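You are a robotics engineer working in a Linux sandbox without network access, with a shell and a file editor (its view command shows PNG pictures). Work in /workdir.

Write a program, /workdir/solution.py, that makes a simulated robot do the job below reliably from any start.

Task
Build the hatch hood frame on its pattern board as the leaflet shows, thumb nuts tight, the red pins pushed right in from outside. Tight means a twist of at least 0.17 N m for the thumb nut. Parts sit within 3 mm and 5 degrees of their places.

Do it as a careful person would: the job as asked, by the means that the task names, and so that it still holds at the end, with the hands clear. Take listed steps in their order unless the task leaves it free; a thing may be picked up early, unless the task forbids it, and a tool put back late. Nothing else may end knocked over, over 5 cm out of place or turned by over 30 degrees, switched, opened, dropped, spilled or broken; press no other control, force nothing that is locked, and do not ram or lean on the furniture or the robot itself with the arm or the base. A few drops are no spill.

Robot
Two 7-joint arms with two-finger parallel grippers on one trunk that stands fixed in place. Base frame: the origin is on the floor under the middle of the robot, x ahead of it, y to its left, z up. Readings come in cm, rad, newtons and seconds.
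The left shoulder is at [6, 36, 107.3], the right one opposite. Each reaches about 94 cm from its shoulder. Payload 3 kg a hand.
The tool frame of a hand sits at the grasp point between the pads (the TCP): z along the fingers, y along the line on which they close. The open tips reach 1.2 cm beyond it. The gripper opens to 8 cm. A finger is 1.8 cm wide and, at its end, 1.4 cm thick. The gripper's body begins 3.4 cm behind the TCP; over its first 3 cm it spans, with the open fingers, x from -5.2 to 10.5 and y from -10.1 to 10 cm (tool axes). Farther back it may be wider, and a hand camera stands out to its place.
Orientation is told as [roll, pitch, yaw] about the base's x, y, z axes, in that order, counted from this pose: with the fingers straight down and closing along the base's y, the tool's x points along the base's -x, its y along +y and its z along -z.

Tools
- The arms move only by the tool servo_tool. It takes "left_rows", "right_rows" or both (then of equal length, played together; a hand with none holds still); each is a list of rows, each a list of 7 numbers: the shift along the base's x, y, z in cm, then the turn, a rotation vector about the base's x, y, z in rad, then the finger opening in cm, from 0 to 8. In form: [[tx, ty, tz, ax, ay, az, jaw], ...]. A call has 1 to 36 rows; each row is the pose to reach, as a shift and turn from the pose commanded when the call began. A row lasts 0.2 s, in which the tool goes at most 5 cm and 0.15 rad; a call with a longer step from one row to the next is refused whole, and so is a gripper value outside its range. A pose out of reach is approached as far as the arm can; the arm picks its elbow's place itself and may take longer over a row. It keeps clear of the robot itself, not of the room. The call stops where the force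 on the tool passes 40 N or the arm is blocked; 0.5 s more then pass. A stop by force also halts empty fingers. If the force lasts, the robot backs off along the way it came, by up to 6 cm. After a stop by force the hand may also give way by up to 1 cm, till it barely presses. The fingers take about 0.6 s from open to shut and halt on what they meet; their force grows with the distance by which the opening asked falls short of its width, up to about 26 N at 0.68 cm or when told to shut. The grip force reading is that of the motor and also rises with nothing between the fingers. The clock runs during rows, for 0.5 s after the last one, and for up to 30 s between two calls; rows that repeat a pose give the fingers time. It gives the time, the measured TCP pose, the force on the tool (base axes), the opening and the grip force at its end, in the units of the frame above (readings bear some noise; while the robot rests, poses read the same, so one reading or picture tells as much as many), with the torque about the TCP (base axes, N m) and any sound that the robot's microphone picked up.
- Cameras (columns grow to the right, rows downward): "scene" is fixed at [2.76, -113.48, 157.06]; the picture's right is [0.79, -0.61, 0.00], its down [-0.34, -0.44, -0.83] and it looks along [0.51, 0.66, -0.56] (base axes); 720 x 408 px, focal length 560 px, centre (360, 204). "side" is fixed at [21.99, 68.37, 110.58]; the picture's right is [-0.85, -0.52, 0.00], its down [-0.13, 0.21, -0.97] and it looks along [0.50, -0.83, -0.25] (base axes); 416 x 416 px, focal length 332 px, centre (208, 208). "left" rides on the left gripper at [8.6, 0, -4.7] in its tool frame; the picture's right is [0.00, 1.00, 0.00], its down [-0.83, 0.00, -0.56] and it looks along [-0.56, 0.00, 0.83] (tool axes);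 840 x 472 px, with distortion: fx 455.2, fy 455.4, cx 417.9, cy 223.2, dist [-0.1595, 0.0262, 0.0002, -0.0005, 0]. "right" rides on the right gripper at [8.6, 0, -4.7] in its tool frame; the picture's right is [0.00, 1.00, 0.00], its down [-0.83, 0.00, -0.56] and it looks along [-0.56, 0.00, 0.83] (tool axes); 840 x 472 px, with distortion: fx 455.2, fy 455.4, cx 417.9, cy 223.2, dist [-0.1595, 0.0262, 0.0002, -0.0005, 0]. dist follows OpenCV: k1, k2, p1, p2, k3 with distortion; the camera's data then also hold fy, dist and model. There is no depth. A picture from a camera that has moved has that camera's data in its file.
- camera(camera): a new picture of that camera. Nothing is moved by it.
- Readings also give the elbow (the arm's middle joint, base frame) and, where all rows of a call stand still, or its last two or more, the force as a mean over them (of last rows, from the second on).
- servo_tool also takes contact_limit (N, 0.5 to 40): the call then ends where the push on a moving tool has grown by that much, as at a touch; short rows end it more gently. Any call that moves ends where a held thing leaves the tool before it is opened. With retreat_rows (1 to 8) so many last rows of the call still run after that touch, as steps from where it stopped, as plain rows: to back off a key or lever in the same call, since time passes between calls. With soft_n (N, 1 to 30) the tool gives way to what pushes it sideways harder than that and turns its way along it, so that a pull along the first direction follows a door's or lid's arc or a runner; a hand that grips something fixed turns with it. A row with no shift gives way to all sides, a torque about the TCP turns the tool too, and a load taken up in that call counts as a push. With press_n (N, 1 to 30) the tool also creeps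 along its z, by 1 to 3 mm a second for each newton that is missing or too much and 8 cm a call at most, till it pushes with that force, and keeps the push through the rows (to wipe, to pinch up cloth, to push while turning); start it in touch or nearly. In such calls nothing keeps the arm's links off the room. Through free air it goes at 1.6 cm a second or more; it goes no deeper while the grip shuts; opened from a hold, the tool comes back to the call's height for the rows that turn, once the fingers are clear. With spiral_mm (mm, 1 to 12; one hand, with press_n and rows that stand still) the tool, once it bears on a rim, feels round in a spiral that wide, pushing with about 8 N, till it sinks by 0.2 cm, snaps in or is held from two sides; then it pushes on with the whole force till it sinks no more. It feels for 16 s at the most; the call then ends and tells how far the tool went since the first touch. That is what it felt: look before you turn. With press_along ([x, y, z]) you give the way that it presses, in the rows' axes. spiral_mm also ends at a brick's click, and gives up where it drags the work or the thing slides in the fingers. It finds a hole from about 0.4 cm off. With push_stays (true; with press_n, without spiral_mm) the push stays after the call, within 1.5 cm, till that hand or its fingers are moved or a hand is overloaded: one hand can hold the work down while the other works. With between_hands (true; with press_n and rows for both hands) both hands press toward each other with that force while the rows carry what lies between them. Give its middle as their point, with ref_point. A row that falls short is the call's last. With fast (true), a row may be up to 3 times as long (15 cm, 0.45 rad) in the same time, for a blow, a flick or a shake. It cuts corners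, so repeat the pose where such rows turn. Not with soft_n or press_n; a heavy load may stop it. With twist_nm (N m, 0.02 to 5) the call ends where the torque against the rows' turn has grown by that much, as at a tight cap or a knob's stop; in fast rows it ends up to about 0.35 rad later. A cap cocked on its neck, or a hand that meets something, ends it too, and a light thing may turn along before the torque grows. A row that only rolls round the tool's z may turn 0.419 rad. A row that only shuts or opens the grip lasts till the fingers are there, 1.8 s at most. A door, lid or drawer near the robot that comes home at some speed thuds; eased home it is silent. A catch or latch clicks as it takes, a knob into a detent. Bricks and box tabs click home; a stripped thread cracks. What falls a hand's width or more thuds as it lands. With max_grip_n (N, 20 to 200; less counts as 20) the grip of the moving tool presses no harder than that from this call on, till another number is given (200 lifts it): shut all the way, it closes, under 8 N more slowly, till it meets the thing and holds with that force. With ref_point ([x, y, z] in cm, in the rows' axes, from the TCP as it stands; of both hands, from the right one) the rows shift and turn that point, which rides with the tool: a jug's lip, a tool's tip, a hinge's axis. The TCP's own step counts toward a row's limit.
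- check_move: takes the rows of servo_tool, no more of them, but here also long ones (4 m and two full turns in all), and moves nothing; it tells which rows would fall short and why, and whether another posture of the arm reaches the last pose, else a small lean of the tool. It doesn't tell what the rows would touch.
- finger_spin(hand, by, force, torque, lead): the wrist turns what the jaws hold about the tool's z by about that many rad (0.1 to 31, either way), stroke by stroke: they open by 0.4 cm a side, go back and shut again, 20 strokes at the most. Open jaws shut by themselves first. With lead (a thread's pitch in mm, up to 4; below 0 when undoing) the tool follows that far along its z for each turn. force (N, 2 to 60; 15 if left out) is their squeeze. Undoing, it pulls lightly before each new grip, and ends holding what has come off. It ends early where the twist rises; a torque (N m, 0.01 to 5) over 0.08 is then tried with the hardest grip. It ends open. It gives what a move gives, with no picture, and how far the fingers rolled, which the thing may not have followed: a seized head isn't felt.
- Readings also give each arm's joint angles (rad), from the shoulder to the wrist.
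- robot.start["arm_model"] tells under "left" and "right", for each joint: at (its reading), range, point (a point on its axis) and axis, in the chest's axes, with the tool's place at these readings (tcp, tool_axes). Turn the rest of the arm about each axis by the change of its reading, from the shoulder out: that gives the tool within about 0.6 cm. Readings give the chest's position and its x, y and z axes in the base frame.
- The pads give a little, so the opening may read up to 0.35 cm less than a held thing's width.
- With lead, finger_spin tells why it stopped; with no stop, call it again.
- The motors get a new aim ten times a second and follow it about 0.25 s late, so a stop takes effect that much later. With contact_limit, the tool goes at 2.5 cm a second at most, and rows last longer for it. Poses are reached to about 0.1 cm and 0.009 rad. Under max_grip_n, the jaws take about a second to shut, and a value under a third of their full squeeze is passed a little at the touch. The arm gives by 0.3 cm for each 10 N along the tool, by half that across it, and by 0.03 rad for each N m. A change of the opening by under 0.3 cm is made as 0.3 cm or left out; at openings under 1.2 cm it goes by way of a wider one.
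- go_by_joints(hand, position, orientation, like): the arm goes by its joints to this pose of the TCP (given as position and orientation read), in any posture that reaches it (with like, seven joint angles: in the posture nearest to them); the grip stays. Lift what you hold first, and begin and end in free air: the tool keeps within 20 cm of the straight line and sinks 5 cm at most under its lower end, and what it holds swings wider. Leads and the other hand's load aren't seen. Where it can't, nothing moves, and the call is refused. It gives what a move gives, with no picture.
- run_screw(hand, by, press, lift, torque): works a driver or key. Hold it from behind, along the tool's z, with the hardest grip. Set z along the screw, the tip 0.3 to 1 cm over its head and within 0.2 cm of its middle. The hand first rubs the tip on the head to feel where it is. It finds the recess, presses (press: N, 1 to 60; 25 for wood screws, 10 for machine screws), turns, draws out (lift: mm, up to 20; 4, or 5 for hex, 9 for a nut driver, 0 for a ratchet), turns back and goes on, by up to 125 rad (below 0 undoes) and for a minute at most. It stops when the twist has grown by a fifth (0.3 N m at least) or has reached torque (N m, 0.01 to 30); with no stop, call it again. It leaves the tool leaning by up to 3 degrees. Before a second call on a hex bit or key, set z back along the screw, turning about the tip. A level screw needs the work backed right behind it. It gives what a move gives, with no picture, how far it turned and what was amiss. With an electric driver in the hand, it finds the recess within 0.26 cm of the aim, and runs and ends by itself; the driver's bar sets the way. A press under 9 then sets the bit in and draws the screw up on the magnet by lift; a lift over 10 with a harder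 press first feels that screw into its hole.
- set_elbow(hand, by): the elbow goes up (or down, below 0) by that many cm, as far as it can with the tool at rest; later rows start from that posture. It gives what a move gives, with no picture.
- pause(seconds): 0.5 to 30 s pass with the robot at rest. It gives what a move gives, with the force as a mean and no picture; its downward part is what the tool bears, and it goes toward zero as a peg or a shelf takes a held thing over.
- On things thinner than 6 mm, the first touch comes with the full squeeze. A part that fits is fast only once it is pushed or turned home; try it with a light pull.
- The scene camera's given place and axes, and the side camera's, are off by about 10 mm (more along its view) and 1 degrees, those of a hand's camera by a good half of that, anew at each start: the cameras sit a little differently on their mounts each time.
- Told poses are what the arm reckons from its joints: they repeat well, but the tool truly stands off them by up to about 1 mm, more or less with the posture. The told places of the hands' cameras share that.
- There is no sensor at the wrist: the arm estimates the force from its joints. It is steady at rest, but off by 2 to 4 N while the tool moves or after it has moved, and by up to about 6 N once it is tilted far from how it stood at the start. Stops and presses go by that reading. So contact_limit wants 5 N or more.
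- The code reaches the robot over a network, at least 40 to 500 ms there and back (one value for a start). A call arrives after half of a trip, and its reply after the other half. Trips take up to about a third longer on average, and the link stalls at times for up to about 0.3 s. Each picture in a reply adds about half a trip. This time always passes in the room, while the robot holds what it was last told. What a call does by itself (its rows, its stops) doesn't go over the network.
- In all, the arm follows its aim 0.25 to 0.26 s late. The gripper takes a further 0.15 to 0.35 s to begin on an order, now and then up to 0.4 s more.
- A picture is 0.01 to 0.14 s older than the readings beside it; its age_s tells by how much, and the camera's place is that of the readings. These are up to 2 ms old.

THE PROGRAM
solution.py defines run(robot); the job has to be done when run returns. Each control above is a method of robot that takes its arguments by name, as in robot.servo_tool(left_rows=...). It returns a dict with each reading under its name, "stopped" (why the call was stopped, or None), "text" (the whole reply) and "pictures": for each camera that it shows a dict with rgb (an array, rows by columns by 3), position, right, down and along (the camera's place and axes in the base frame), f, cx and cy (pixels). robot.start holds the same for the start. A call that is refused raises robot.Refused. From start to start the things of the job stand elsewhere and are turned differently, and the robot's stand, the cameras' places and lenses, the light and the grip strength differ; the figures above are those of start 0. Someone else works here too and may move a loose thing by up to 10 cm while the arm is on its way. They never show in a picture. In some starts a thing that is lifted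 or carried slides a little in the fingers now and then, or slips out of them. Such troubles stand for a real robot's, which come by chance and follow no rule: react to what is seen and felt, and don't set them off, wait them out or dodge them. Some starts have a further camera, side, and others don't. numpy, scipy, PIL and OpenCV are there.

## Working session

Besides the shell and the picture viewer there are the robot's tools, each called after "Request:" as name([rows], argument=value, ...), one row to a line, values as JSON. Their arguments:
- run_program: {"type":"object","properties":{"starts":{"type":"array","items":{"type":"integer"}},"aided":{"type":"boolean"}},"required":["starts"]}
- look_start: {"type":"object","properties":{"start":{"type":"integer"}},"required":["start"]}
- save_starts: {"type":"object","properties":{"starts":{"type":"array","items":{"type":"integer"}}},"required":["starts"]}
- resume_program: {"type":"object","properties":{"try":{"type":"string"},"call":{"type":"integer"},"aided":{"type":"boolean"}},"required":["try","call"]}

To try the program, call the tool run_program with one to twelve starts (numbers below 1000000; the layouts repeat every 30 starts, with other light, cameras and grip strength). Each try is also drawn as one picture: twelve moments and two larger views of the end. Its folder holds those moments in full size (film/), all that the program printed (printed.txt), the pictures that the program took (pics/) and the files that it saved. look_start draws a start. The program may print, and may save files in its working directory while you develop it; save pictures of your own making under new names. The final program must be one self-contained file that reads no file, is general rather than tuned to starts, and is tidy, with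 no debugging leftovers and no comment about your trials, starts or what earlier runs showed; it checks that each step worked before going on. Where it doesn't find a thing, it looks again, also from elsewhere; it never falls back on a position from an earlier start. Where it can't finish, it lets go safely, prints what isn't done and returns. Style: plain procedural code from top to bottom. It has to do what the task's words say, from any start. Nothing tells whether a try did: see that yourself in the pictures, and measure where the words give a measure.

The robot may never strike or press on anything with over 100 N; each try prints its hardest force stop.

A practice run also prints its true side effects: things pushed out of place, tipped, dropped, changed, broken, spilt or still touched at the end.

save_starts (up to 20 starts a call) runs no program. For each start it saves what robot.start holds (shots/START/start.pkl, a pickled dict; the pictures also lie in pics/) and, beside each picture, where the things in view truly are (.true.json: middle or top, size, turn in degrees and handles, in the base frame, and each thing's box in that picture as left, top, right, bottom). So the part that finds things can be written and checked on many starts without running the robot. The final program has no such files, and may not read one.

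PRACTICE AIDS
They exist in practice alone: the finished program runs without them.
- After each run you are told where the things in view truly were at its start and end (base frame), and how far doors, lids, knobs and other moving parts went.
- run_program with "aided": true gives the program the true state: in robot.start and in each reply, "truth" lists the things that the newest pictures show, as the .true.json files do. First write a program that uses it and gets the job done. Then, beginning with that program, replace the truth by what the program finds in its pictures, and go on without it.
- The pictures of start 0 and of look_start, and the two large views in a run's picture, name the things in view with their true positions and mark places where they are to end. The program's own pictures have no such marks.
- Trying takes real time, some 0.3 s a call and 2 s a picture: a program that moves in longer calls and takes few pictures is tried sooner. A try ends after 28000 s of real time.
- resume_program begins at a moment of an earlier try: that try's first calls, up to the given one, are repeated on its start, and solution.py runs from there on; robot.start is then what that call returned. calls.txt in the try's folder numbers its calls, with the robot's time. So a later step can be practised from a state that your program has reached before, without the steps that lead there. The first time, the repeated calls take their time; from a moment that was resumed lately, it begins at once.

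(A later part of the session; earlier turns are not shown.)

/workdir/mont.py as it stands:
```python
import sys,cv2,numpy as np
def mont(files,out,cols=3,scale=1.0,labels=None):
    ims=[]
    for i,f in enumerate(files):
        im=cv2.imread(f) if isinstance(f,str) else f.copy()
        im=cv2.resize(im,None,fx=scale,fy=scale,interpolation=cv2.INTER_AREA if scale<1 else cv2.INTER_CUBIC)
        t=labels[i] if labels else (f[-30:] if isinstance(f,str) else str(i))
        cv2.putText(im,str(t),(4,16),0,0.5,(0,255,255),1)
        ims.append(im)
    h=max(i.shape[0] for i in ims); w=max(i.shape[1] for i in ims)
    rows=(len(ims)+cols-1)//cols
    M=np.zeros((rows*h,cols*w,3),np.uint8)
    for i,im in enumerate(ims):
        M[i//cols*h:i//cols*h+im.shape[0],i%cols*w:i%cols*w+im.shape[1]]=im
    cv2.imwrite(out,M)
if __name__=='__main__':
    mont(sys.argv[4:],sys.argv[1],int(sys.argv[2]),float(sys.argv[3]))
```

```bash
cd /workdir && cat src/6_planning.py src/7_survey.py
```

```text
# ---------------------------------------------------------------- choosing grips
# A grip holds the hand's pose in the part's frame, the width between the fingers, a cost, and its
# use: to "fit" the part under the hand's own camera, to fit it "watched" by the other hand's
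# camera, only to "shift" it to a better place, or only to "drag" it there.

def grip(point, width, use, yaw, pitch, roll=0.0, cost=0.0, tips=True, play=1.2):
    """With tips, the point gives the height of the lower corner of the finger tips."""
    pose = flat(*point, yaw) @ rigid(turn=roll * X) @ rigid(turn=pitch * Y) @ FINGERS_DOWN
    if tips:
        pose = shifted(pose, (1.2 * np.cos(pitch) + 0.9 * abs(np.sin(pitch))) * Z - 0.6 * pose[:3, 2] * (1, 1, 0))
    cost += 2 * (pitch ** 2 + roll ** 2) + 1.5 * (use == "watched") + 1.5 * max(0.0, 1.2 - play)
    return {"pose": pose, "width": width, "opening": width + play, "use": use, "cost": cost}


def grips_for(kind):
    pitches, found = np.arange(-6, 7) / 10, []
    for yaw, toward_camera in ((0.0, -1), (pi, 1)):
        if kind == "pad":
            found += [grip((toward_camera * x, 0, 0.2), 3.6, "fit" if 0 <= x <= 2.5 and pitch > -0.45 else "shift", yaw, pitch, cost=0.2 * abs(x), play=play)
                      for x in (0, 2.5, -3, 5, -5) for pitch in pitches[::2] for play in (1.2, 0.6)]
            found += [grip((s * 8.3, 0, PAD_THICKNESS + 0.1), 0.5, "drag", yaw + askew, pitch, cost=1.0)
                      for s in SIGNS for askew in np.arange(2, 9) * pi / 10 for pitch in (-0.55, -0.42, -0.3, 0, 0.3)]
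        if kind == "batten":
            found += [grip((toward_camera * x, 0, 0.2), 2.0, "fit" if 4 <= x <= 6 and pitch > -0.35 else "shift", yaw, pitch, cost=0.2 * abs(x - 4.5), play=play)
                      for x in (4.5, 6, 0, -4.5, 9, -9) for pitch in pitches[::2] for play in (1.2, 0.6)]
            found += [grip((s * 11.8, 0, 0.2), 2.0 + 1.5 * abs(askew), "drag", yaw + askew, pitch, cost=1.0 + abs(askew))
                      for s in SIGNS for askew in (0, 0.4, -0.4) for pitch in (-0.5, 0, 0.4, 0.7)]
        if kind == "mount":
            found += [grip((FORK_OFFSET, 0, 0.9), 2 * FORK_HALF_WIDTH, "fit" if yaw == 0 and pitch > -0.45 else "watched", yaw, pitch)
                      for pitch in np.arange(-5, 10) / 10]
            found += [grip((FORK_OFFSET, 0, 1.3), 2.72, "shift", yaw + pi / 2, pitch, cost=0.5) for pitch in np.arange(-5, 10) / 10]
            found += [grip((x, 0, z), width, "drag", yaw + askew, pitch, cost=1.0 + abs(askew)) for pitch in (0.45, 0.6, 0.75, 0.9)
                      for x, z, width, askew in [(-0.3, 0.1, 2.8 + abs(a), a) for a in (0, 0.35, -0.35)] + [(FORK_OFFSET, 1.3, 3.1, a) for a in (0.4, 0.8, 1.2, -0.4, -0.8, -1.2)]]
            found += [grip((FORK_OFFSET + s * 1.9, 0, 0.8), 2.72, "drag", yaw + pi / 2, pitch, cost=2.0, play=5.0) for s in SIGNS for pitch in (0.6, 0.7, 0.8)]
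        if kind == "pin":
            found += [grip((-1.75, 0, 0.12 - PIN_RADIUS), 2 * PIN_RADIUS, "fit" if yaw and pitch > 0 else "shift", yaw, pitch)
                      for pitch in np.arange(-3, 8) / 10]
            found += [grip((-0.09, 0, 0.12 - PIN_RADIUS), 4.93, "shift", yaw + pi / 2, pitch, cost=1.5, play=0.8) for pitch in pitches[2::2]]
        if kind == "bow":
            found += [grip((0, y, BOW_HEIGHT), 2.18, "watched", yaw + pi / 2, pitch, roll, 0.2 * abs(y), tips=False)
                      for y in (0, 2.75, -2.75) for pitch in (0, 0.15, -0.15, 0.3) for roll in np.arange(-5, 6) / 10
                      if y or abs(roll) < 0.25]
    if kind == "nut":
        found = [grip((0, 0, 1.9), 2.35, "fit", yaw, pitch, cost=8 * abs(pitch), tips=False)
                 for yaw in np.arange(16) * pi / 8 for pitch in (0, 0.25, -0.25, 0.35, -0.35)]
    return found


GRIPS = {kind: grips_for(kind) for kind in ("pad", "mount", "nut", "bow", "pin", "batten")}


def backed_off(pose, by=4.5):
    return pose @ rigid(-by * Z)


def strain(hand, pose, opening, points, way):
    """What it costs to have the open hand at this pose and to shift it by way; infinite if that can't be done."""
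    if not (reachable(hand, pose) and reachable(hand, shifted(pose, way)) and reachable(hand, backed_off(pose))):
        return np.inf
    least = np.inf
    for other in (pose, shifted(pose, way), backed_off(pose)):
        least = min(least, room(hand, other, opening, points))
        if least < 0:
            return np.inf
    _, wrist, span, _, bend = posture(hand, pose)
    return max(0.0, 0.8 - least) + 0.01 * span + 0.12 * max(0.0, span - 68) ** 2 + max(0.0, 0.3 - bend) + wrist[2, 1] ** 2 / 2


def usable_grips(kind, place, pairs, surroundings):
    """The cost of each of these pairs of hand and grip number that is possible with the part at this place."""
    points = np.vstack([surroundings, transform(place["pose"], CLOUDS[kind])])
    grips = GRIPS[kind]
    costs = {(hand, k): grips[k]["cost"] / 2 + strain(hand, place["pose"] @ grips[k]["pose"], grips[k]["opening"], points, place["way"])
             for hand, k in pairs}
    return {pair: cost for pair, cost in costs.items() if cost < np.inf}


def first_usable(kind, place, pairs, surroundings):
    """As usable_grips, but goes through the pairs only until some are possible."""
    for k in range(0, min(len(pairs), 60), 10):
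        costs = usable_grips(kind, place, pairs[k:k + 10], surroundings)
        if costs:
            return costs
    return {}


def lies_free(kind, pose, points, margin):
    """Whether a part at this pose keeps the margin from all that stands higher than its bottom."""
    solids = placed(pose, SHAPES[kind])["solids"]
    return gap(solids, points[points[:, 2] > lowest(solids) + 0.25]) > margin


def plan(part, goals, stops=()):
    """The possible moves of a part: to one of the goals, or with stops to one from which a goal can be reached.

    A goal or stop holds a pose and the way from there to where the part is free. A move holds
    the cost, the part, the hand, the grip and the goal or stop.
    """
    kind, grips = part["kind"], GRIPS[part["kind"]]
    points = clouds(part)
    pairs = list(itertools.product(HANDS, range(len(grips))))
    fitting = [pair for pair in pairs if grips[pair[1]]["use"] in ("fit", "watched")]
    taking = usable_grips(kind, {"pose": part["pose"], "way": 3 * Z}, pairs if stops else fitting, points)
    options = []
    if not stops:
        options = [(taking[pair] + cost, pair, goal) for goal in goals for pair, cost in usable_grips(kind, goal, taking, points).items()]
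    elif taking:
        ending = {}
        for goal in goals:
            for pair, cost in usable_grips(kind, goal, fitting, points).items():
                ending[pair] = min(cost, ending.get(pair, np.inf))
        lifting = sorted((pair for pair in pairs if grips[pair[1]]["use"] != "drag"), key=lambda pair: grips[pair[1]]["cost"])
        for stop in stops:
            if lies_free(kind, stop["pose"], points, 0.8):
                slides = abs(stop["pose"][2, 3] - part["pose"][2, 3]) < 0.5 and norm(turn_between(part["pose"], stop["pose"])) < 0.5 and all(
                    lies_free(kind, between_poses(part["pose"], stop["pose"], t), points, 0.3) for t in (0.3, 0.5, 0.7))
                movers = [pair for pair in sorted(taking, key=taking.get) if slides or grips[pair[1]]["use"] != "drag"]
                arriving = first_usable(kind, stop, movers, points)
                leaving = first_usable(kind, stop, sorted(ending, key=ending.get) if arriving else [], points)
                if arriving and not leaving and not any(pair in taking for pair in lifting):
                    leaving = first_usable(kind, stop, lifting, points)
                onward = min([cost + ending.get(pair, 20) for pair, cost in leaving.items()], default=np.inf)
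                options += [(2 + taking[pair] + cost + onward, pair, stop) for pair, cost in arriving.items() if leaving]
    return [(cost, part, hand, grips[k], goal) for cost, (hand, k), goal in options]


def has_way(part, hand, grip, goal):
    """Whether the hand can get to the part, and on from there to the goal."""
    start, load = part["pose"] @ grip["pose"], placed(inv(grip["pose"]), SHAPES[part["kind"]])["solids"]
    if route(hand, parking_pose(hand), backed_off(start), grip["opening"], clouds(), fussy=False) is None:
        return False
    end = within_reach(hand, shifted(goal["pose"] @ grip["pose"], goal["way"] + 1.5 * Z))
    return grip["use"] == "drag" or route(hand, shifted(start, 2.3 * Z), end, grip["width"], clouds(part), load, fussy=False) is not None


def resting_places(part):
    """Places where a part can be put down to be taken anew: near where it lies, on the board and beside it."""
    kind, on_board = part["kind"], [(-2, y, 0) for y in (0, 4)]
    if kind in ("pad", "batten"):
        beside, yaws = [(x, y) for x in (-4, 0, 4) for y in (22, -24, -30)], [0, pi]
    else:
        beside, yaws = [(-18.5, y) for y in (-18, -6, 4, 14, 23)] + [(-6, -26), (-14, -40)], np.arange(1 if kind == "nut" else 8) * pi / 4
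    middle = {"mount": 2.7 * X, "pin": -PIN_RADIUS * Z}.get(kind, 0 * X)
    poses = [bench["board"] @ flat(*spot, yaw) @ rigid(-middle) for spot in on_board + [(x, y, -BOARD_THICKNESS) for x, y in beside] for yaw in yaws]
    if lowest(placed(part["pose"], SHAPES[kind])["solids"]) < bench["top"] + 0.5:
        nearby = [shifted(part["pose"], (x, y, 0)) for x in (-9, -5, 0) for y in (-7.5, -5, -2.5, 0, 3, 6) if x or y]
        poses += [pose for pose in nearby if on_bench(transform(pose, CLOUDS[kind]))]
    return [{"pose": pose, "way": 2 * Z} for pose in poses]


def on_bench(points):
    """Whether the points lie within the part of the bench's top that the kit has been seen to cover."""
    return (points[:, :2] > bench["covered"][0]).all() and (points[:, :2] < bench["covered"][1]).all()


# ---------------------------------------------------------------- finding things

KIT = {"weight": 1, "pad": 2, "batten": 3, "mount": 4, "pin": 4, "nut": 4}
LEAST_QUALITY = {"board": 0.35, "rack": 0.3, "weight": 0.2, "bow": 0.25, "pad": 0.22, "batten": 0.35, "mount": 0.3, "pin": 0.25, "nut": 0.18}


def add_thing(kind, pose, built=False):
    things.append({"kind": kind, "pose": pose, "built": built})


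def observe(hand, spots, reaches, earlier=(), steep=1.0, *left_out):
    """A view of the spots, from a free place that sees them well and otherwise than the earlier views, or None."""
    spots = np.atleast_2d(spots)
    target, points = spots.mean(0), obstacles(hand)
    blockers = solids_near(rigid(target), *left_out) + robot_solids(OTHER[hand], tool(OTHER[hand]), rig["opening"][OTHER[hand]])
    present_yaw, options = yaw_and_lean(hand, tool(hand))[0], []
    for reach, yaw, tilt in itertools.product(reaches, np.arange(-8, 8) * pi / 8, (-0.5, -0.25, 0.0, 0.25, 0.45)):
        pose = viewpoint(target, reach, yaw, transform(flat(0, 0, 0, yaw), tilt * Y))
        if reachable(hand, pose, 1.0):
            eye = pose @ CAMERA
            alike = max([eye[:3, 2] @ unit(target - view["eye"][:3, 3]) for view in earlier], default=0)
            options.append((0.05 * reach + tilt ** 2 + 8 * posture(hand, pose)[1][2, 1] ** 2 + 2 * steep * eye[2, 2] + 2.5 * max(0, alike) ** 3
                            + 0.1 * abs(yaw_and_lean(hand, pose)[0] - present_yaw), pose))
    rated = []
    for cost, pose in sorted(options, key=lambda option: option[0]):
        if (len(rated) < 4 or cost < sorted(entry[0] for entry in rated)[3]) and room(hand, pose, 8.0, points) > 1.2:
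            eye = pose @ CAMERA
            covered = hidden(spots, eye[:3, 3], blockers + robot_solids(hand, pose, 8.0)[:6], 0.3)
            share = np.mean(in_picture(rig["view"][hand], transform(inv(eye), spots), 30) & ~covered)
            rated += [(cost + 4 * (1 - share), pose)] if share > 0.3 else []
    for _, pose in sorted(rated, key=lambda option: option[0])[:4]:
        if route(hand, tool(hand), pose, 8.0, points, fussy=False) is not None:
            rig["opening"][hand] = 8.0
            travel(hand, pose)
            return look(hand)
    return None


def nearer_hand(point):
    return min(HANDS, key=lambda hand: norm(point - SHOULDERS[hand]))


def find_board():
    """Looks over the bench from high up. Returns the board's rough pose and the view that shows it."""
    for y in (-14, -32, 4):
        move("right", viewpoint((75, y, 75), 38, 0, 0.3 * Y), step=3.5)
        view = look("right")
        _, pose = max(((score, pose) for height in (72, 73.5, 75, 76.5, 78) for pose, score in
                       search(SHAPES["board"], [view], ((60, 95), (y - 26, y + 26)), height, np.arange(-0.3, 0.31, 0.02), 1, 3)),
                      key=lambda entry: entry[0])
        pose, quality, _ = fit_pose(SHAPES["board"], [view], pose, [0.5, 0.5, 0.8, 0.015, 0.015, 0.02])
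        if quality > LEAST_QUALITY["board"]:
            return flat(*pose[:3, 3], yaw_of(pose)), view
    raise Trouble("the pattern board was not found")


def set_bench(board):
    """Starts the list of things with the board, the leaflet that leans behind it, and the room beside it that is yet unseen."""
    bench.update(board=board, top=board[2, 3] - BOARD_THICKNESS)
    things.clear()
    add_thing("board", board, built=True)
    add_thing("leaflet", board @ flat(14.2, 0, -0.9))
    add_thing("unseen", board)


def bench_area(middle=None, size=None):
    """The part of the bench that is searched: all of it, or a square about a point."""
    x, y, _ = bench["board"][:3, 3]
    whole = np.array([(x - 27, x + 31), (y - 54, y + 48)])
    if middle is None:
        return whole
    return np.clip(np.add.outer(middle[:2], (-size, size)), whole[:, :1], whole[:, 1:])


def add_rack(views):
    quality, rack = candidates("rack", views, bench_area(), bench["top"], 3)[0]
    note("rack", quality, p6(rack))
    if quality < LEAST_QUALITY["rack"]:
        raise Trouble("the rack with the bows was not found")
    things[:] = [thing for thing in things if thing["kind"] != "unseen"]
    add_thing("rack", rack)
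    for s in SIGNS:
        add_thing("bow", rack @ flat(0, s * 3.6, 0.8, pi / 2))


def overlaps(kind, pose, *left_out):
    """Whether a part at this pose would be inside another thing."""
    solids = placed(pose, SHAPES[kind])["solids"]
    return any(gap(solids, transform(thing["pose"], CLOUDS[thing["kind"]])) < -0.25 or thing["kind"] == kind and distance(thing["pose"], pose) < 1
               for thing in things if not any(thing is one for one in left_out))


def add_loose_parts(views):
    for kind, number in KIT.items():
        for quality, pose in candidates(kind, views, bench_area(), bench["top"], 3 * number + 2):
            known = sum(thing["kind"] == kind for thing in things)
            if known < number and quality > LEAST_QUALITY[kind] and not overlaps(kind, pose):
                add_thing(kind, pose)
    bench["covered"] = clouds()[:, :2].min(0), clouds()[:, :2].max(0)
    return [kind for kind, number in KIT.items() if kind != "weight" and sum(thing["kind"] == kind for thing in things) < number]


def views_over(hand, spots):
    """Views of these places on the bench, which are given from the middle of the board."""
    return [view for x, y in spots if (view := observe(hand, transform(bench["board"], (x, y, -1)), (25, 31, 37, 42)))]


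def survey():
    """Finds the board, the true places of both cameras, and all parts."""
    high = max(108.0, *(tool(hand)[2, 3] for hand in HANDS))
    for hand in HANDS:
        move(hand, shifted(tool(hand), (high - tool(hand)[2, 3]) * Z))
    move("left", hand_pose((42, 41, high)), step=3.5)
    board, view = find_board()
    set_bench(board)
    views = [view]
    for hand, side in zip(HANDS, (-1, 1)):
        for spot in ((-5, 4 * side, 0), (-6, 2 * side, 0), (-4, 6 * side, 0), (-7, 0, 0), (-6, 5 * side, 0)):
            own = [view for view in views if view["hand"] == hand]
            views += filter(None, [observe(hand, transform(board, spot), (20, 26), own, 0.3)])
        if hand == "right":
            park(hand)
    board, quality = calibrate(views, board)
    note("calibrate", quality)
    if quality < LEAST_QUALITY["board"]:
        raise Trouble("the board could not be measured")
    set_bench(board)
    views += views_over("left", [(-6, 38), (2, 38)])
    add_rack(views)
    views += views_over("left", [(6, 22), (-2, 22), (-16, 26), (-17, 8)])
    park("left")
    views += views_over("right", [(-16, -8), (-16, -24), (-15, -40), (4, -40), (14, -34), (4, -25)])
    if add_loose_parts(views):
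        views += look_over_bench()
        missing = add_loose_parts(views)
        if missing:
            raise Trouble(f"not all parts were found: {', '.join(missing)}")


def look_over_bench():
    """Views of all the bench, each from the hand on that side."""
    views = []
    for hand, ys in zip(HANDS, ((-42, -28, -12), (4, 20, 32))):
        park(OTHER[hand])
        views += views_over(hand, [(x, y) for y in ys for x in (-18, -4, 10)])
    return views


def find_again(part):
    """Looks for a part that is not where it was thought to be: first near there, from several sides, and then everywhere."""
    kind, spot, views = part["kind"], part["pose"][:3, 3] * (1, 1, 0) + bench["top"] * Z, []
    hand = nearer_hand(spot)
    park(OTHER[hand])
    for size in (14, 22, None):
        if size:
            for _ in range(2):
                views += filter(None, [observe(hand, [spot + 0.4 * size * np.array([sx, sy, 0]) for sx, sy in CORNERS], (25, 31, 37, 42), views)])
        else:
            views += look_over_bench()
        area = bench_area(spot, size + norm(CLOUDS[kind], axis=1).max() / 2) if size else bench_area()
        found = [entry for level in (bench["top"], bench["board"][2, 3]) for entry in candidates(kind, views, area, level, 6, part)]
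        for quality, pose in sorted(found, key=lambda entry: -entry[0]):
            note("found", kind, quality, p6(pose))
            if quality > LEAST_QUALITY[kind] and not overlaps(kind, pose, part):
                part["pose"] = pose
                return
    raise Trouble(f"a {kind} was lost")
```

```bash
cd /workdir && cat src/8_handling.py src/9_job.py; cat devkit.py build.py exp/full.py exp/go.py
```

```text
# ---------------------------------------------------------------- taking and fitting parts

def anchor(view, about):
    """Corrects the place of a view's camera by where it sees the board and what is built on it."""
    hand, built = view["hand"], [thing for thing in things if thing["built"]]
    body = join(*[placed(thing["pose"], SHAPES[thing["kind"]]) for thing in built])
    body["edges"] = body["edges"][norm(body["edges"][:, :3] - about, axis=1) < 19]
    blockers = [(at, half + 0.4, is_round) for at, half, is_round in solids_near(rigid(about), *built)]
    seen, quality, count = fit_pose(body, [view], rigid(rig["drift"][hand]), [0.1, 0.1, 0.1, 0.004, 0.004, 0.004], blockers, rigid(about))
    note("anchor", hand, quality, count, transform(seen, about) - about, turn_between(np.eye(4), seen))
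    if quality < 0.25:
        seen = rigid(rig["drift"][hand])
    rig["drift"][hand] = transform(seen, about) - about
    view["eye"] = inv(seen) @ view["eye"]
    return view


def measure(part, views, axes, spread, wide_spread):
    """Refines the pose of a part, if the views show it there. A pose farther off has to fit clearly better."""
    kind, blockers = part["kind"], solids_near(part["pose"], part)
    near, far = (fit_pose(SHAPES[kind], views, part["pose"], s, blockers, axes) for s in (spread, wide_spread))
    pose, quality, count = far if far[1] > near[1] + 0.06 and far[2] > 0.5 * near[2] else near
    note("measure", kind, quality, count, p6(inv(part["pose"]) @ pose), "near %.2f far %.2f" % (near[1], far[1]), "colour %.2f" % colour_share(kind, views, pose, blockers))
    if quality < LEAST_QUALITY[kind] or count < 20:
        return False
    part["pose"] = pose
    return True


def measure_resting(part, hand, grip):
    spread = resting_spread(part["kind"])
    if not measure(part, [look(hand)], rigid(grip["pose"][:3, 3]), spread, spread * (4, 4, 1, 1, 1, 4)):
        raise Trouble(f"the {part['kind']} is not where it was")


def misfit(part, pose):
    """The shift and turn that take a part to the pose, without the turn about its own axis that a round part is free to have."""
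    shift, free = pose[:3, 3] - part["pose"][:3, 3], {"nut": 2, "pin": 0}.get(part["kind"])
    return shift, turn_between(part["pose"], pose) if free is None else cross(part["pose"][:3, free], pose[:3, free])


def holding(hand, grip):
    width = float(reading(hand, "finger_gap"))
    return width > 0.3 if grip["use"] == "drag" else -0.45 < width - grip["width"] < 0.3


def let_go(hand, grip):
    """Opens the fingers and draws them back."""
    part, rig["held"][hand] = rig["held"][hand], None
    if part:
        part["pose"] = tool(hand) @ part["in_hand"]
    set_fingers(hand, grip["opening"])
    move(hand, backed_off(tool(hand)), step=1.5)


def feel_toward(hand, target, force, step=0.5):
    """Moves until the hand meets something that pushes back, and eases off. Returns how far it stayed short of the target."""
    start, length, reached = tool(hand), max(distance(tool(hand), target), 0.01), 0.0
    while True:
        stopped = move(hand, target, step=step, contact_limit=force)
        before, reached = reached, (read_pose(hand) - start)[:3, 3] @ unit((target - start)[:3, 3])
        there = between_poses(start, target, reached / length)
        rig["pose"][hand] = there if stopped else target
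        note("feel", bool(stopped), length - reached, reading(hand, "wrist_force"))
        if not stopped or reached < before + 0.1:
            break
    if not stopped and length - reached > 0.2:
        move(hand, there)
    return length - reached


def take(part, hand, grip):
    kind = part["kind"]
    rig["opening"][hand] = grip["opening"]
    travel(hand, backed_off(part["pose"] @ grip["pose"]))
    expected = part["pose"]
    measure_resting(part, hand, grip)
    target = part["pose"] @ grip["pose"]
    if distance(target, expected @ grip["pose"]) > 0.5 and strain(hand, target, grip["opening"], obstacles(hand), 2 * Z) == np.inf:
        raise Trouble(f"the {kind} has moved")
    move(hand, backed_off(target, 3.5))
    if feel_toward(hand, target, 12, 1.0) > 0.3:
        move(hand, backed_off(target))
        raise Trouble(f"something is in the way to the {kind}")
    set_fingers(hand, 0.0)
    note("shut", reading(hand, "finger_gap"), reading(hand, "grasp_force"), reading(hand, "wrist_force"))
    if not holding(hand, grip):
        let_go(hand, grip)
        raise Trouble(f"the fingers missed the {kind}")
    part["in_hand"], part["taken_from"], rig["held"][hand] = inv(grip["pose"]), part["pose"], part
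    if grip["use"] != "drag" and (move(hand, shifted(target, 2.3 * Z), step=1.0) or not holding(hand, grip)):
        raise Trouble(f"the {kind} did not come up")


def put_down(part, hand, grip, pose):
    """Drags or carries the held part to a resting place."""
    target = pose @ inv(part["in_hand"])
    if grip["use"] == "drag":
        feel_toward(hand, target, 15)
    else:
        travel(hand, shifted(target, 2.3 * Z))
        feel_toward(hand, shifted(target, -0.2 * Z), 8)
    let_go(hand, grip)


MATING_SPOTS = {"bow": [(x, s * STUD_Y, z) for s in SIGNS for x in (-1, 1) for z in (0, 1.5, -2, -3.5)],
                "mount": [(x, y, z) for x in (-1, 1, 3) for y in (-1, 1) for z in (PLATE_THICKNESS, -2)]}


def measure_held(part, hand, grip, first):
    """Finds where the held part is against the assembly, by the hand's own camera or by that of the other hand."""
    kind, viewer = part["kind"], OTHER[hand] if grip["use"] == "watched" else hand
    part["pose"], views = tool(hand) @ part["in_hand"], []
    if first and viewer != hand:
        for _ in range(2):
            views += filter(None, [observe(viewer, transform(part["pose"], MATING_SPOTS[kind]), (16, 22, 28, 34), views, -0.3, part)])
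    views = [anchor(view, part["pose"][:3, 3]) for view in views or [look(viewer)]]
    size = 0.2 if first else 0.07
    spread = [size] * 3 + ([size / 12] * 3 if kind == "bow" else [0.02, 0.04, 0.02])
    if not holding(hand, grip) or not measure(part, views, inv(part["in_hand"]), spread, [0.5, size, 0.5, spread[3], 0.12, spread[5]]):
        raise Trouble(f"the {kind} has slipped")
    part["in_hand"] = inv(tool(hand)) @ part["pose"]


def align(part, hand, grip, target, way):
    """Corrects and looks until the held part is at the target. Each correction ends along the way in, which takes up the arm's play."""
    extent = {"pad": STUD_X, "batten": 11, "bow": STUD_Y}.get(part["kind"], 3)
    for attempt in range(6):
        shift, turn = misfit(part, target)
        note("align", shift, turn)
        if norm(cross(shift, unit(way))) + extent * abs(turn @ unit(way)) < 0.05 + 0.01 * attempt and norm(turn) < 0.02 and norm(shift) < 0.15:
            return
        aim = shifted(turned(tool(hand), turn, part["pose"][:3, 3]), shift)
        if not reachable(hand, shifted(aim, -way), -0.4) or room(hand, shifted(aim, -way), grip["width"], obstacles(hand, part)) < -0.35:
            raise Trouble(f"the {part['kind']} can't be fitted as it is held")
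        move(hand, shifted(aim, 0.4 * unit(way)), aim, step=0.6)
        measure_held(part, hand, grip, False)


def push_home(hand, kind, inward, depth, searching):
    """Pushes the held part in by this depth, feeling round for the hole if asked to. Returns how much of it is left."""
    start = tool(hand)
    left = feel_toward(hand, shifted(start, (depth + 0.15) * inward), 10, 0.4) - 0.15
    if left > 0.3 and searching:
        play(hand, [tool(hand)] * 3, press_n=10, spiral_mm=3, press_along=inward.tolist())
        rig["pose"][hand] = read_pose(hand)
        left = depth - (tool(hand) - start)[:3, 3] @ inward
        note("spiral", left, rig["readings"]["text"].split("\n")[-2:])
    if kind == "pin" and left < 1.5:
        left = feel_toward(hand, shifted(tool(hand), (left + 1.0) * inward), 30, 0.2) - 1.0
    note("pushed", left)
    return left


def fit_in(part, hand, grip, goal):
    """Takes the held part to its goal, puts it in and lets go."""
    kind, way = part["kind"], goal["way"]
    hover = shifted(goal["pose"], way)
    if "aside" in goal:
        travel(hand, within_reach(hand, shifted(hover, goal["aside"]) @ inv(part["in_hand"])))
        measure_held(part, hand, grip, True)
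    travel(hand, within_reach(hand, shifted(hover, 1.5 * Z) @ inv(part["in_hand"])))
    measure_held(part, hand, grip, True)
    for attempt in range(4):
        align(part, hand, grip, hover, way)
        start = tool(hand)
        if push_home(hand, kind, -unit(way), -misfit(part, goal["pose"])[0] @ unit(way), attempt > 0) < 0.3 and holding(hand, grip):
            let_go(hand, grip)
            return
        move(hand, shifted(tool(hand), (start - tool(hand))[:3, 3] @ unit(way) * unit(way)), step=0.6)
        measure_held(part, hand, grip, False)
    raise Trouble(f"the {kind} did not go in")


# ---------------------------------------------------------------- thumb nuts

def strokes(nut):
    """The longest clockwise sweep round the nut that a hand can make, leaning no more than it has to. Returns the hand and its poses."""
    points = clouds(nut)
    options = []
    for hand, pitch in itertools.product(HANDS, (0, 0.25, -0.25, 0.35, -0.35, 0.45, -0.45)):
        sweep = []
        for yaw in np.arange(2 * pi, -2 * pi, -0.13):
            pose = rigid(nut["pose"][:3, 3]) @ grip((0, 0, 2.35), 0, "fit", yaw, pitch, tips=False)["pose"]
            if reachable(hand, pose, 0.3) and abs(posture(hand, pose)[1][2, 1]) < 0.45 and room(hand, pose, 3.1, points) > 0.05:
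                sweep = sweep[-23 if pitch else -36:] + [pose]
                options.append((len(sweep) * (1 if pitch else 2) - 8 * abs(pitch) - 0.05 * posture(hand, pose)[2], hand, sweep))
            else:
                sweep = []
    return max(options, key=lambda option: option[0])[1:]


def swing(hand, poses):
    """Turns the hand through the poses of a sweep, and faster where it only has to roll."""
    if poses[0][2, 2] < -0.999:
        return play(hand, poses[::3] + poses[-1:] * 2, fast=True)
    return play(hand, poses)


def tighten(nut):
    """Turns a nut stroke by stroke until the hardest grip slips over its lobes, which takes about twice the twist asked for."""
    hand, sweep = strokes(nut)
    note("strokes", hand, len(sweep), *yaw_and_lean(hand, sweep[0]), *yaw_and_lean(hand, sweep[-1]))
    middle, slips = len(sweep) // 2, 0
    park(OTHER[hand])
    rig["opening"][hand] = 3.1
    travel(hand, backed_off(sweep[middle]))
    anchor(look(hand), nut["pose"][:3, 3])
    sweep = [shifted(pose, rig["drift"][hand]) for pose in sweep]
    if feel_toward(hand, sweep[middle], 12, 1.0) > 0.3:
        move(hand, backed_off(sweep[middle]))
        raise Trouble("the fingers did not get round the nut")
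    swing(hand, sweep[middle::-1])
    for _ in range(int(70 / (0.13 * len(sweep)))):
        poses, gaps, twists = sweep[:9] if slips else sweep, [], []
        set_fingers(hand, 0.0)
        for phase in (poses[:-4], poses[-4:-2], poses[-2:]):
            swing(hand, phase)
            gaps.append(float(reading(hand, "finger_gap")))
            twists.append(float(reading(hand, "ft_torque")[2]))
        note("stroke", gaps, twists, reading(hand, "wrist_force"))
        set_fingers(hand, 3.1)
        slips = slips + 1 if np.ptp(gaps) > 0.05 else 0
        if slips == 2:
            break
        swing(hand, poses[::-1])
    move(hand, backed_off(tool(hand)))
    if slips < 2 or max(twists) < 0.17:
        raise Trouble("the nut did not come tight")
    return hand


# ---------------------------------------------------------------- the job

PLACES = [(1, 1), (1, -1), (-1, 1), (-1, -1)]
STEPS = ([("pad", 0, -1), ("pad", 0, 1)] + [(kind, *place) for kind in ("mount", "nut") for place in PLACES]
         + [("bow", 1, 0), ("bow", -1, 0)] + [("pin", *place) for place in PLACES] + [("batten", 0, sy) for sy in (1, 0, -1)])


def built(kind, near):
    """The built part of this kind that is nearest to a place on the board."""
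    return min((thing for thing in things if thing["kind"] == kind and thing["built"]),
               key=lambda thing: norm(thing["pose"][:3, 3] - transform(bench["board"], near)))


def goals_for(kind, sx, sy):
    """The poses in which a part may fill its place, by the parts that it sits on, and the way out from there."""
    board, stud = bench["board"], (sx * STUD_X, sy * STUD_Y, PAD_THICKNESS)
    if kind == "pad":
        return [{"pose": board @ flat(0, sy * STUD_Y, 0, yaw), "way": 3.5 * Z, "aside": (0, -4.5 * sy, 1.5)} for yaw in (0, pi)]
    if kind == "mount":
        pose, pad = board @ flat(*stud, (sx < 0) * pi), built("pad", stud)["pose"]
        misses = transform(pad, [(s * 8.3, 0, PAD_THICKNESS) for s in SIGNS]) - transform(pose, 2.5 * X)
        return [{"pose": shifted(pose, min(misses, key=norm) / 2), "way": 2.3 * Z}]
    if kind == "nut":
        return [{"pose": board @ rigid(stud) @ rigid(1.3 * Z), "way": 1.0 * Z}]
    if kind == "bow":
        left, right = (transform(built("mount", (sx * STUD_X, s * STUD_Y, 0))["pose"], (FORK_OFFSET, 0, PLATE_THICKNESS)) for s in SIGNS)
        return [{"pose": frame((left + right) / 2, Z, s * (left - right)), "way": 3.3 * Z} for s in SIGNS]
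    if kind == "pin":
        side = sx * sy
        pose = built("mount", stud)["pose"] @ flat(FORK_OFFSET, side * FORK_HALF_WIDTH, PIN_HEIGHT, -side * pi / 2)
        return [{"pose": pose @ rigid(turn=roll * X), "way": -2.9 * pose[:3, 0]} for roll in np.arange(-7, 8) / 10]
    pegs = []
    for s in SIGNS:
        bow = built("bow", (s * 11, 0, 0))["pose"]
        pegs.append(transform(bow, (0, sy * PEG_SPACING * np.sign(bow[:3, 1] @ board[:3, 1]), BOW_HEIGHT + 1.09)))
    return [{"pose": frame(np.mean(pegs, 0), Z, s * cross(Z, pegs[0] - pegs[1])), "way": 2 * Z} for s in SIGNS]


def choose(kind, goals):
    """The best next move of a loose part: straight to a goal if there is one, else to a resting place."""
    parts = [thing for thing in things if thing["kind"] == kind and not thing["built"]]
    for relay in (False, True):
        moves = [option for part in parts for option in plan(part, goals, resting_places(part) if relay else ())]
        for _, *choice in sorted(moves, key=lambda option: option[0])[:25]:
            if has_way(*choice):
                return (*choice, relay)
    raise Trouble(f"no {kind} can be brought to its place")


def check_built(part, hand, pose):
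    """Measures a part that has been let go, and counts it as built if it sits at the pose."""
    kind, about = part["kind"], pose[:3, 3]
    views = [look(hand)]
    if kind == "bow":
        views = [look(OTHER[hand])]
        park(hand)
        views += filter(None, [observe(OTHER[hand], transform(pose, [(0, s * 9, z) for s in SIGNS for z in (3, 16)]), (25, 31, 37), views, 0.3, part)])
    if kind in ("nut", "pin"):
        part["pose"] = shifted(part["pose"], about - part["pose"][:3, 3])
    spread = np.array([0.1, 0.1, 0.05, 0.005, 0.005, 0.02])
    seen = measure(part, [anchor(view, about) for view in views], np.eye(4), spread, spread * (4, 4, 10, 6, 6, 3))
    shift, turn = misfit(part, pose)
    note("built", kind, seen, shift, turn)
    show_truth(kind)
    if not seen or np.abs(shift).max() > 0.25 or norm(turn) > 0.07:
        raise Trouble(f"the {kind} does not sit right")
    if kind in ("pad", "mount"):
        offset = inv(pose) @ part["pose"]
        part["pose"] = pose @ flat(*offset[:2, 3], 0, yaw_of(offset))
    elif kind != "bow":
        part["pose"] = pose
    part["built"] = True


def release(hand, grip):
    """Puts back what a hand still holds after a mishap."""
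    part = rig["held"][hand]
    if part and grip["use"] != "drag" and float(reading(hand, "finger_gap")) > 0.3:
        put_down(part, hand, grip, part["taken_from"])
    elif part:
        let_go(hand, grip)


def build(kind, sx, sy):
    """Fills one place of the frame."""
    for _ in range(9):
        goals = goals_for(kind, sx, sy)
        part, hand, grip, goal, relay = choose(kind, goals)
        note("=====plan", kind, sx, sy, hand, grip["use"], p6(grip["pose"]), "from", p6(part["pose"])[[0, 1, 2, 5]], "to", p6(goal["pose"]), relay)
        try:
            park(OTHER[hand])
            take(part, hand, grip)
            if relay:
                put_down(part, hand, grip, goal["pose"])
                measure_resting(part, hand, grip)
                part["pose"] = rested(kind, part["pose"])
                continue
            fit_in(part, hand, grip, goal)
            pose = goal["pose"]
            if kind == "nut":
                pose = part["pose"] = shifted(pose, -0.8 * Z)
                hand = tighten(part)
            check_built(part, hand, pose)
            return
        except Trouble as trouble:
            print(f"{trouble}: trying again")
            note("TROUBLE", trouble)
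            show_truth(kind)
            save_state("t%d" % rig["readings"]["time_s"])
            grip["cost"] += 0.5
            release(hand, grip)
            find_again(part)
    raise Trouble(f"the {kind} could not be fitted")


def run(robot):
    rig.update(robot=robot, readings=dict(robot.start), view={}, opening=dict.fromkeys(HANDS, 8.0), held=dict.fromkeys(HANDS),
               camera_error=dict.fromkeys(HANDS, np.eye(4)), drift=dict.fromkeys(HANDS, np.zeros(3)), camera_offsets={hand: [] for hand in HANDS})
    rig["pose"] = {hand: read_pose(hand) for hand in HANDS}
    for hand in HANDS:
        look(hand)
    survey()
    save_state("s0")
    for k, step in enumerate(STEPS):
        build(*step)
        save_state("s%d" % (k + 1))
    for hand in HANDS:
        park(hand)

# ======== development harness ========
import pickle as _pickle, time as _time, base64 as _b64, copy as _copy
np.set_printoptions(suppress=True,linewidth=200,precision=3)
def p6(T): return np.r_[T[:3,3],Rotation.from_matrix(T[:3,:3]).as_euler('xyz')]
_DEV={'pics':0,'fits':[],'base':0}
class Recorder:
    def __init__(s,robot): s._r=robot; s.start=robot.start; s.Refused=robot.Refused; s.log=[('start',{},s._slim(robot.start))]
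    def _slim(s,r):
        r=dict(r); r['pictures']={k:{**v,'rgb':None} for k,v in r.get('pictures',{}).items()}; return r
    def __getattr__(s,name):
        f=getattr(s._r,name)
        def g(**kw):
            try: r=f(**kw)
            except s.Refused as e:
                s.log.append((name,kw,str(e))); raise
            if name=='camera': _DEV['pics']+=1
            s.log.append((name,kw,s._slim(r)))
            if r.get('stopped') or 'sound' in r.get('text','').lower() or 'hear' in r.get('text','').lower(): note('!!',name,(r.get('stopped') or '')[:110],[l[:120] for l in r.get('text','').split('\n') if 'sound' in l.lower() or 'hear' in l.lower()])
            return r
        return g
    def save(s):
        _pickle.dump(s.log,open('log.pkl','wb'))
def note(*a):
    with open('notes.txt','a') as f:
        print('%4d %6.0f p%d'%(_DEV['base']+len(rig['robot'].log)-1,rig['readings']['time_s'],_DEV['pics']),*[round(x,3) if isinstance(x,float) else x for x in a],file=f)
def save_state(name):
    keep={k:v for k,v in rig.items() if k not in('robot','view')}
    keep['readings']={k:v for k,v in keep['readings'].items() if k not in('pictures','truth','text')}
    rig['robot'].save(); _pickle.dump((keep,things,bench,_DEV['base']+len(rig['robot'].log)-1),open(name+'.pkl','wb')); note('STATE',name)
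def load_state(robot):
    keep,th,be,n=_pickle.loads(_b64.b64decode(_STATE)); rig.update(keep,robot=robot,view={}); things[:]=th; bench.update(be); _DEV['base']=n
    if 'covered' not in bench:
        P=np.vstack([transform(t['pose'],CLOUDS[t['kind']]) for t in things])[:,:2]; bench['covered']=(P.min(0),P.max(0))
    for h in HANDS: look(h)
def show_truth(kind):
    note('truth',*['%s/%s'%(t['centre'],t.get('yaw')) for t in rig['readings'].get('truth') or [] if t['name'].endswith(kind)])
_make_view=make_view
def make_view(p):
    v=_make_view(p); v['pic']=_DEV['pics']; return v
_fit_pose=fit_pose
def _keep(x):
    with open('fits.pkl','ab') as f: _pickle.dump(x,f)
def fit_pose(body,views,guess,spread,blockers=(),pivot=np.eye(4)):
    r=_fit_pose(body,views,guess,spread,blockers,pivot)
    if len(views)<=3:
        kind=[k for k in SHAPES if SHAPES[k] is body]
        _keep(dict(kind=kind[0] if kind else 'assembly',body=None if kind else {'edges':body['edges'].astype(np.float32),'solids':body['solids']},views=[{**v,'image':None,'gradients':None} for v in views],guess=guess,spread=spread,blockers=list(blockers),pivot=pivot,result=r,call=_DEV['base']+len(rig['robot'].log)-1))
    return r
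def dev_begin(robot):
    rig.update(robot=robot,readings=dict(robot.start),opening={h:8.0 for h in HANDS},held={h:None for h in HANDS},
               camera_error={h:np.eye(4) for h in HANDS},camera_offsets={h:[] for h in HANDS},view={},drift={h:np.zeros(3) for h in HANDS})
    rig['pose']={h:read_pose(h) for h in HANDS}
    for h in HANDS:
        if h in robot.start.get('pictures',{}): view_from(h,robot.start['pictures'][h])
def run(robot):
    rec=Recorder(robot)
    try: dev_run(rec)
    except Exception as e:
        import traceback; note('CRASH',traceback.format_exc()); print('CRASH',repr(e)[:150]); save_state('crash')
    finally:
        import resource; rec.save(); note('cpu',{k:v for k,v in __import__('os').environ.items() if 'THREADS' in k},cv2.getNumThreads(),_time.process_time(),'MB',resource.getrusage(resource.RUSAGE_SELF).ru_maxrss//1024)
import sys,glob,base64,re,pickle
src=''.join(open(f).read() for f in sorted(glob.glob('/workdir/src/[0-9]*.py')))
args=sys.argv[1:]
if args:
    state=[a for a in args if a.endswith('.pkl')]
    src=src.replace('def run(robot):','def real_run(robot):')+open('/workdir/devkit.py').read()+''.join(open(f).read() for f in args if f.endswith('.py'))
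    if state:
        src+='_STATE=%r\n'%base64.b64encode(open(state[0],'rb').read()); print('resume at call',pickle.load(open(state[0],'rb'))[3:])
else:
    src=re.sub(r'(?m)^ *(note|save_state|show_truth)\(.*\n','',src)
open('/workdir/solution.py','w').write(src)
compile(src,'solution.py','exec'); print(len(src.splitlines()),'lines')
def dev_run(robot):
    real_run(robot)
def dev_run(robot):
    load_state(robot)
    n=sum(t['built'] for t in things)-1
    for k in range(n,len(STEPS)):
        build(*STEPS[k]); save_state('s%d'%(k+1))
    for hand in HANDS: park(hand)
```

```bash
cd /workdir && cat ed.py lib.py t12.py t17.py; tail -qn1 runs/015_start*/notes.txt | cut -c1-200
```

```text
def sub(f,a,b,n=1):
    f='/workdir/'+f; s=open(f).read(); assert a in s,(f,a); open(f,'w').write(s.replace(a,b,n))
def fn(f,name,new):
    """replace a top-level def"""
    import re
    f='/workdir/'+f; s=open(f).read(); m=re.search(r'(?ms)^def %s\(.*?(?=^\S|\Z)'%name,s.replace('\n\n\n','\n\n\n')); assert m,name
    old=m.group(0); tail=old[len(old.rstrip('\n')):]
    open(f,'w').write(s[:m.start()]+new.strip('\n')+tail+s[m.end():])
import glob,pickle
for f in sorted(glob.glob('/workdir/src/[0-9]*.py')):
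    exec(compile(open(f).read(),f,'exec'))
np.set_printoptions(suppress=True,linewidth=200,precision=3)
from mont import mont
def overlay(view,body,pose,zoom=2,pad=15,blockers=(),crop=True,col=(0,255,0),im=None):
    P,_=visible_edges(view,body,pose,blockers); uv=project(view,transform(inv(view['eye'])@pose,P))
    img=np.clip(view['image'],0,255).astype(np.uint8)[...,::-1]
    lo,hi=np.array([0,0]),np.array(img.shape[1::-1])
    if crop and len(uv): lo=np.maximum(uv.min(0)-pad,0).astype(int); hi=np.minimum(uv.max(0)+pad,hi).astype(int)
    if im is None: im=cv2.resize(img[lo[1]:hi[1],lo[0]:hi[0]],None,fx=zoom,fy=zoom,interpolation=cv2.INTER_CUBIC)
    for u in (uv-lo+.5)*zoom-.5: cv2.circle(im,(int(u[0]*16),int(u[1]*16)),14,col,-1,cv2.LINE_AA,4)
    return im
def p6(T): return np.r_[T[:3,3],Rotation.from_matrix(T[:3,:3]).as_euler('xyz')]
def load_views(run):
    from PIL import Image
    V=pickle.load(open(f'/workdir/runs/{run}/views.pkl','rb'))
    files=[f for f in sorted(glob.glob(f'/workdir/runs/{run}/pics/*.png')) if not f.split('/')[-1].startswith('000_')]
    for v,f in zip(V,files):
        v['image']=cv2.GaussianBlur(np.array(Image.open(f).convert('RGB')).astype(np.float32),(0,0),0.7)
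        v['gradients']=[cv2.Scharr(v['image'],-1,dx,1-dx,scale=1/32) for dx in (1,0)]
    return V
def note(*a): print(*[round(x,3) if isinstance(x,float) else x for x in a])
def save_state(*a): pass
def show_truth(*a): pass
def load_state(path):
    s=pickle.load(open(f'/workdir/runs/{path}.pkl','rb')); rig.update(s[0]); things[:]=s[1]; bench.update(s[2])
    blank={'image':np.zeros((472,840,3)),'focal':np.array([455.,455.]),'centre':np.array([418.,223.]),'dist':np.array([-0.16,0.026,0,0,0])}
    rig['view']={h:blank for h in HANDS}
def pic_files(run):
    n=sum(c[0]=='camera' for c in pickle.load(open(f'/workdir/runs/{run}/log.pkl','rb')))
    return all_pics(run)[-n:]
def all_pics(run): return [f for f in sorted(glob.glob(f'/workdir/runs/{run}/pics/*.png'),key=lambda f:int(f.split('/')[-1].split('_')[0])) if not f.split('/')[-1].startswith('000_')]
def fill(run,v):
    from PIL import Image
    im=cv2.GaussianBlur(np.array(Image.open(pic_files(run)[v['pic']-1]).convert('RGB')).astype(np.float32),(0,0),0.7)
    v['image']=np.rint(im).astype(np.uint8); v['gradients']=[cv2.Scharr(im,-1,dx,1-dx).astype(np.int16) for dx in (1,0)]
    return v
def load_fits(run):
    F=[]
    with open(f'/workdir/runs/{run}/fits.pkl','rb') as f:
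        while True:
            try: x=pickle.load(f)
            except EOFError: return F
            F+=x if isinstance(x,list) else [x]
from lib import *
from PIL import Image
import json
def views_of(run):
    L=pickle.load(open(f'runs/{run}/log.pkl','rb')); V=[]; files=pic_files(run); R=dict(L[0][2]); k=0
    for name,kw,r in L:
        if isinstance(r,dict): R.update(r)
        if name=='camera':
            h=kw['camera']; p=dict(r['pictures'][h]); p['rgb']=np.array(Image.open(files[k]).convert('RGB')); k+=1
            rig['readings']=R; rig['pose']={x:read_pose(x) for x in HANDS}; v=view_from(h,p); v['tool']=tool(h); V.append(v)
    return V
if __name__=='__main__':
    load_state('010_start0/s3'); B=bench['board']
    nut=rig['held']['right']
    for t in things:
        if t['built'] and t['kind'] in('pad','mount'):
            l=inv(B)@t['pose']; t['pose']=B@flat(l[0,3],l[1,3],{'pad':0,'mount':1.2}[t['kind']],yaw_of(l))
    V=views_of('011_start0'); ims=[]
    for v,z in zip(V[2:],(2.75,2.2,2.1,1.9,1.7,1.7)):
        nut['pose']=B@flat(-5.8,-13,z)
        anchor(v,nut['pose'][:3,3])
        P,q,n=fit_pose(SHAPES['nut'],[v],nut['pose'],[.001,.001,.2,0,0,0]); print(p6(inv(B)@P),q,n)
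        P,q,n=fit_pose(SHAPES['nut'],[v],P,[.1,.1,.1,0,0,0]); print('   free',p6(inv(B)@P),q,n)
        v['image']=255*(np.clip(v['image'],0,255)/255)**0.5
        ims.append(overlay(v,SHAPES['nut'],P,3))
    mont(ims,'tmp/m.png',3)
from t12 import *
import resource,time,sys
run=sys.argv[1]
load_state(run+'/s0'); old=list(things)
L=pickle.load(open(f'runs/{run}/log.pkl','rb'))
V=views_of(run)[:25]; things[:]=[t for t in things if t['kind'] in('board','leaflet','rack','bow')]
t=time.time(); print(add_loose_parts(V),time.time()-t,resource.getrusage(resource.RUSAGE_SELF).ru_maxrss//1024)
for t in things[5:]: print(t['kind'],p6(t['pose'])[[0,1,2,5]],round(min([distance(t['pose'],o['pose']) for o in old if o['kind']==t['kind']]+[99]),2),end='; ')
 230    529 p83 STATE crash
  34     78 p15 rack 0.403 [73.878 28.142 73.941  0.     0.     0.006]
 127    310 p44 STATE crash
 857   1971 p148 STATE crash
 437    861 p86 STATE crash
 766   1595 p135 STATE crash
```

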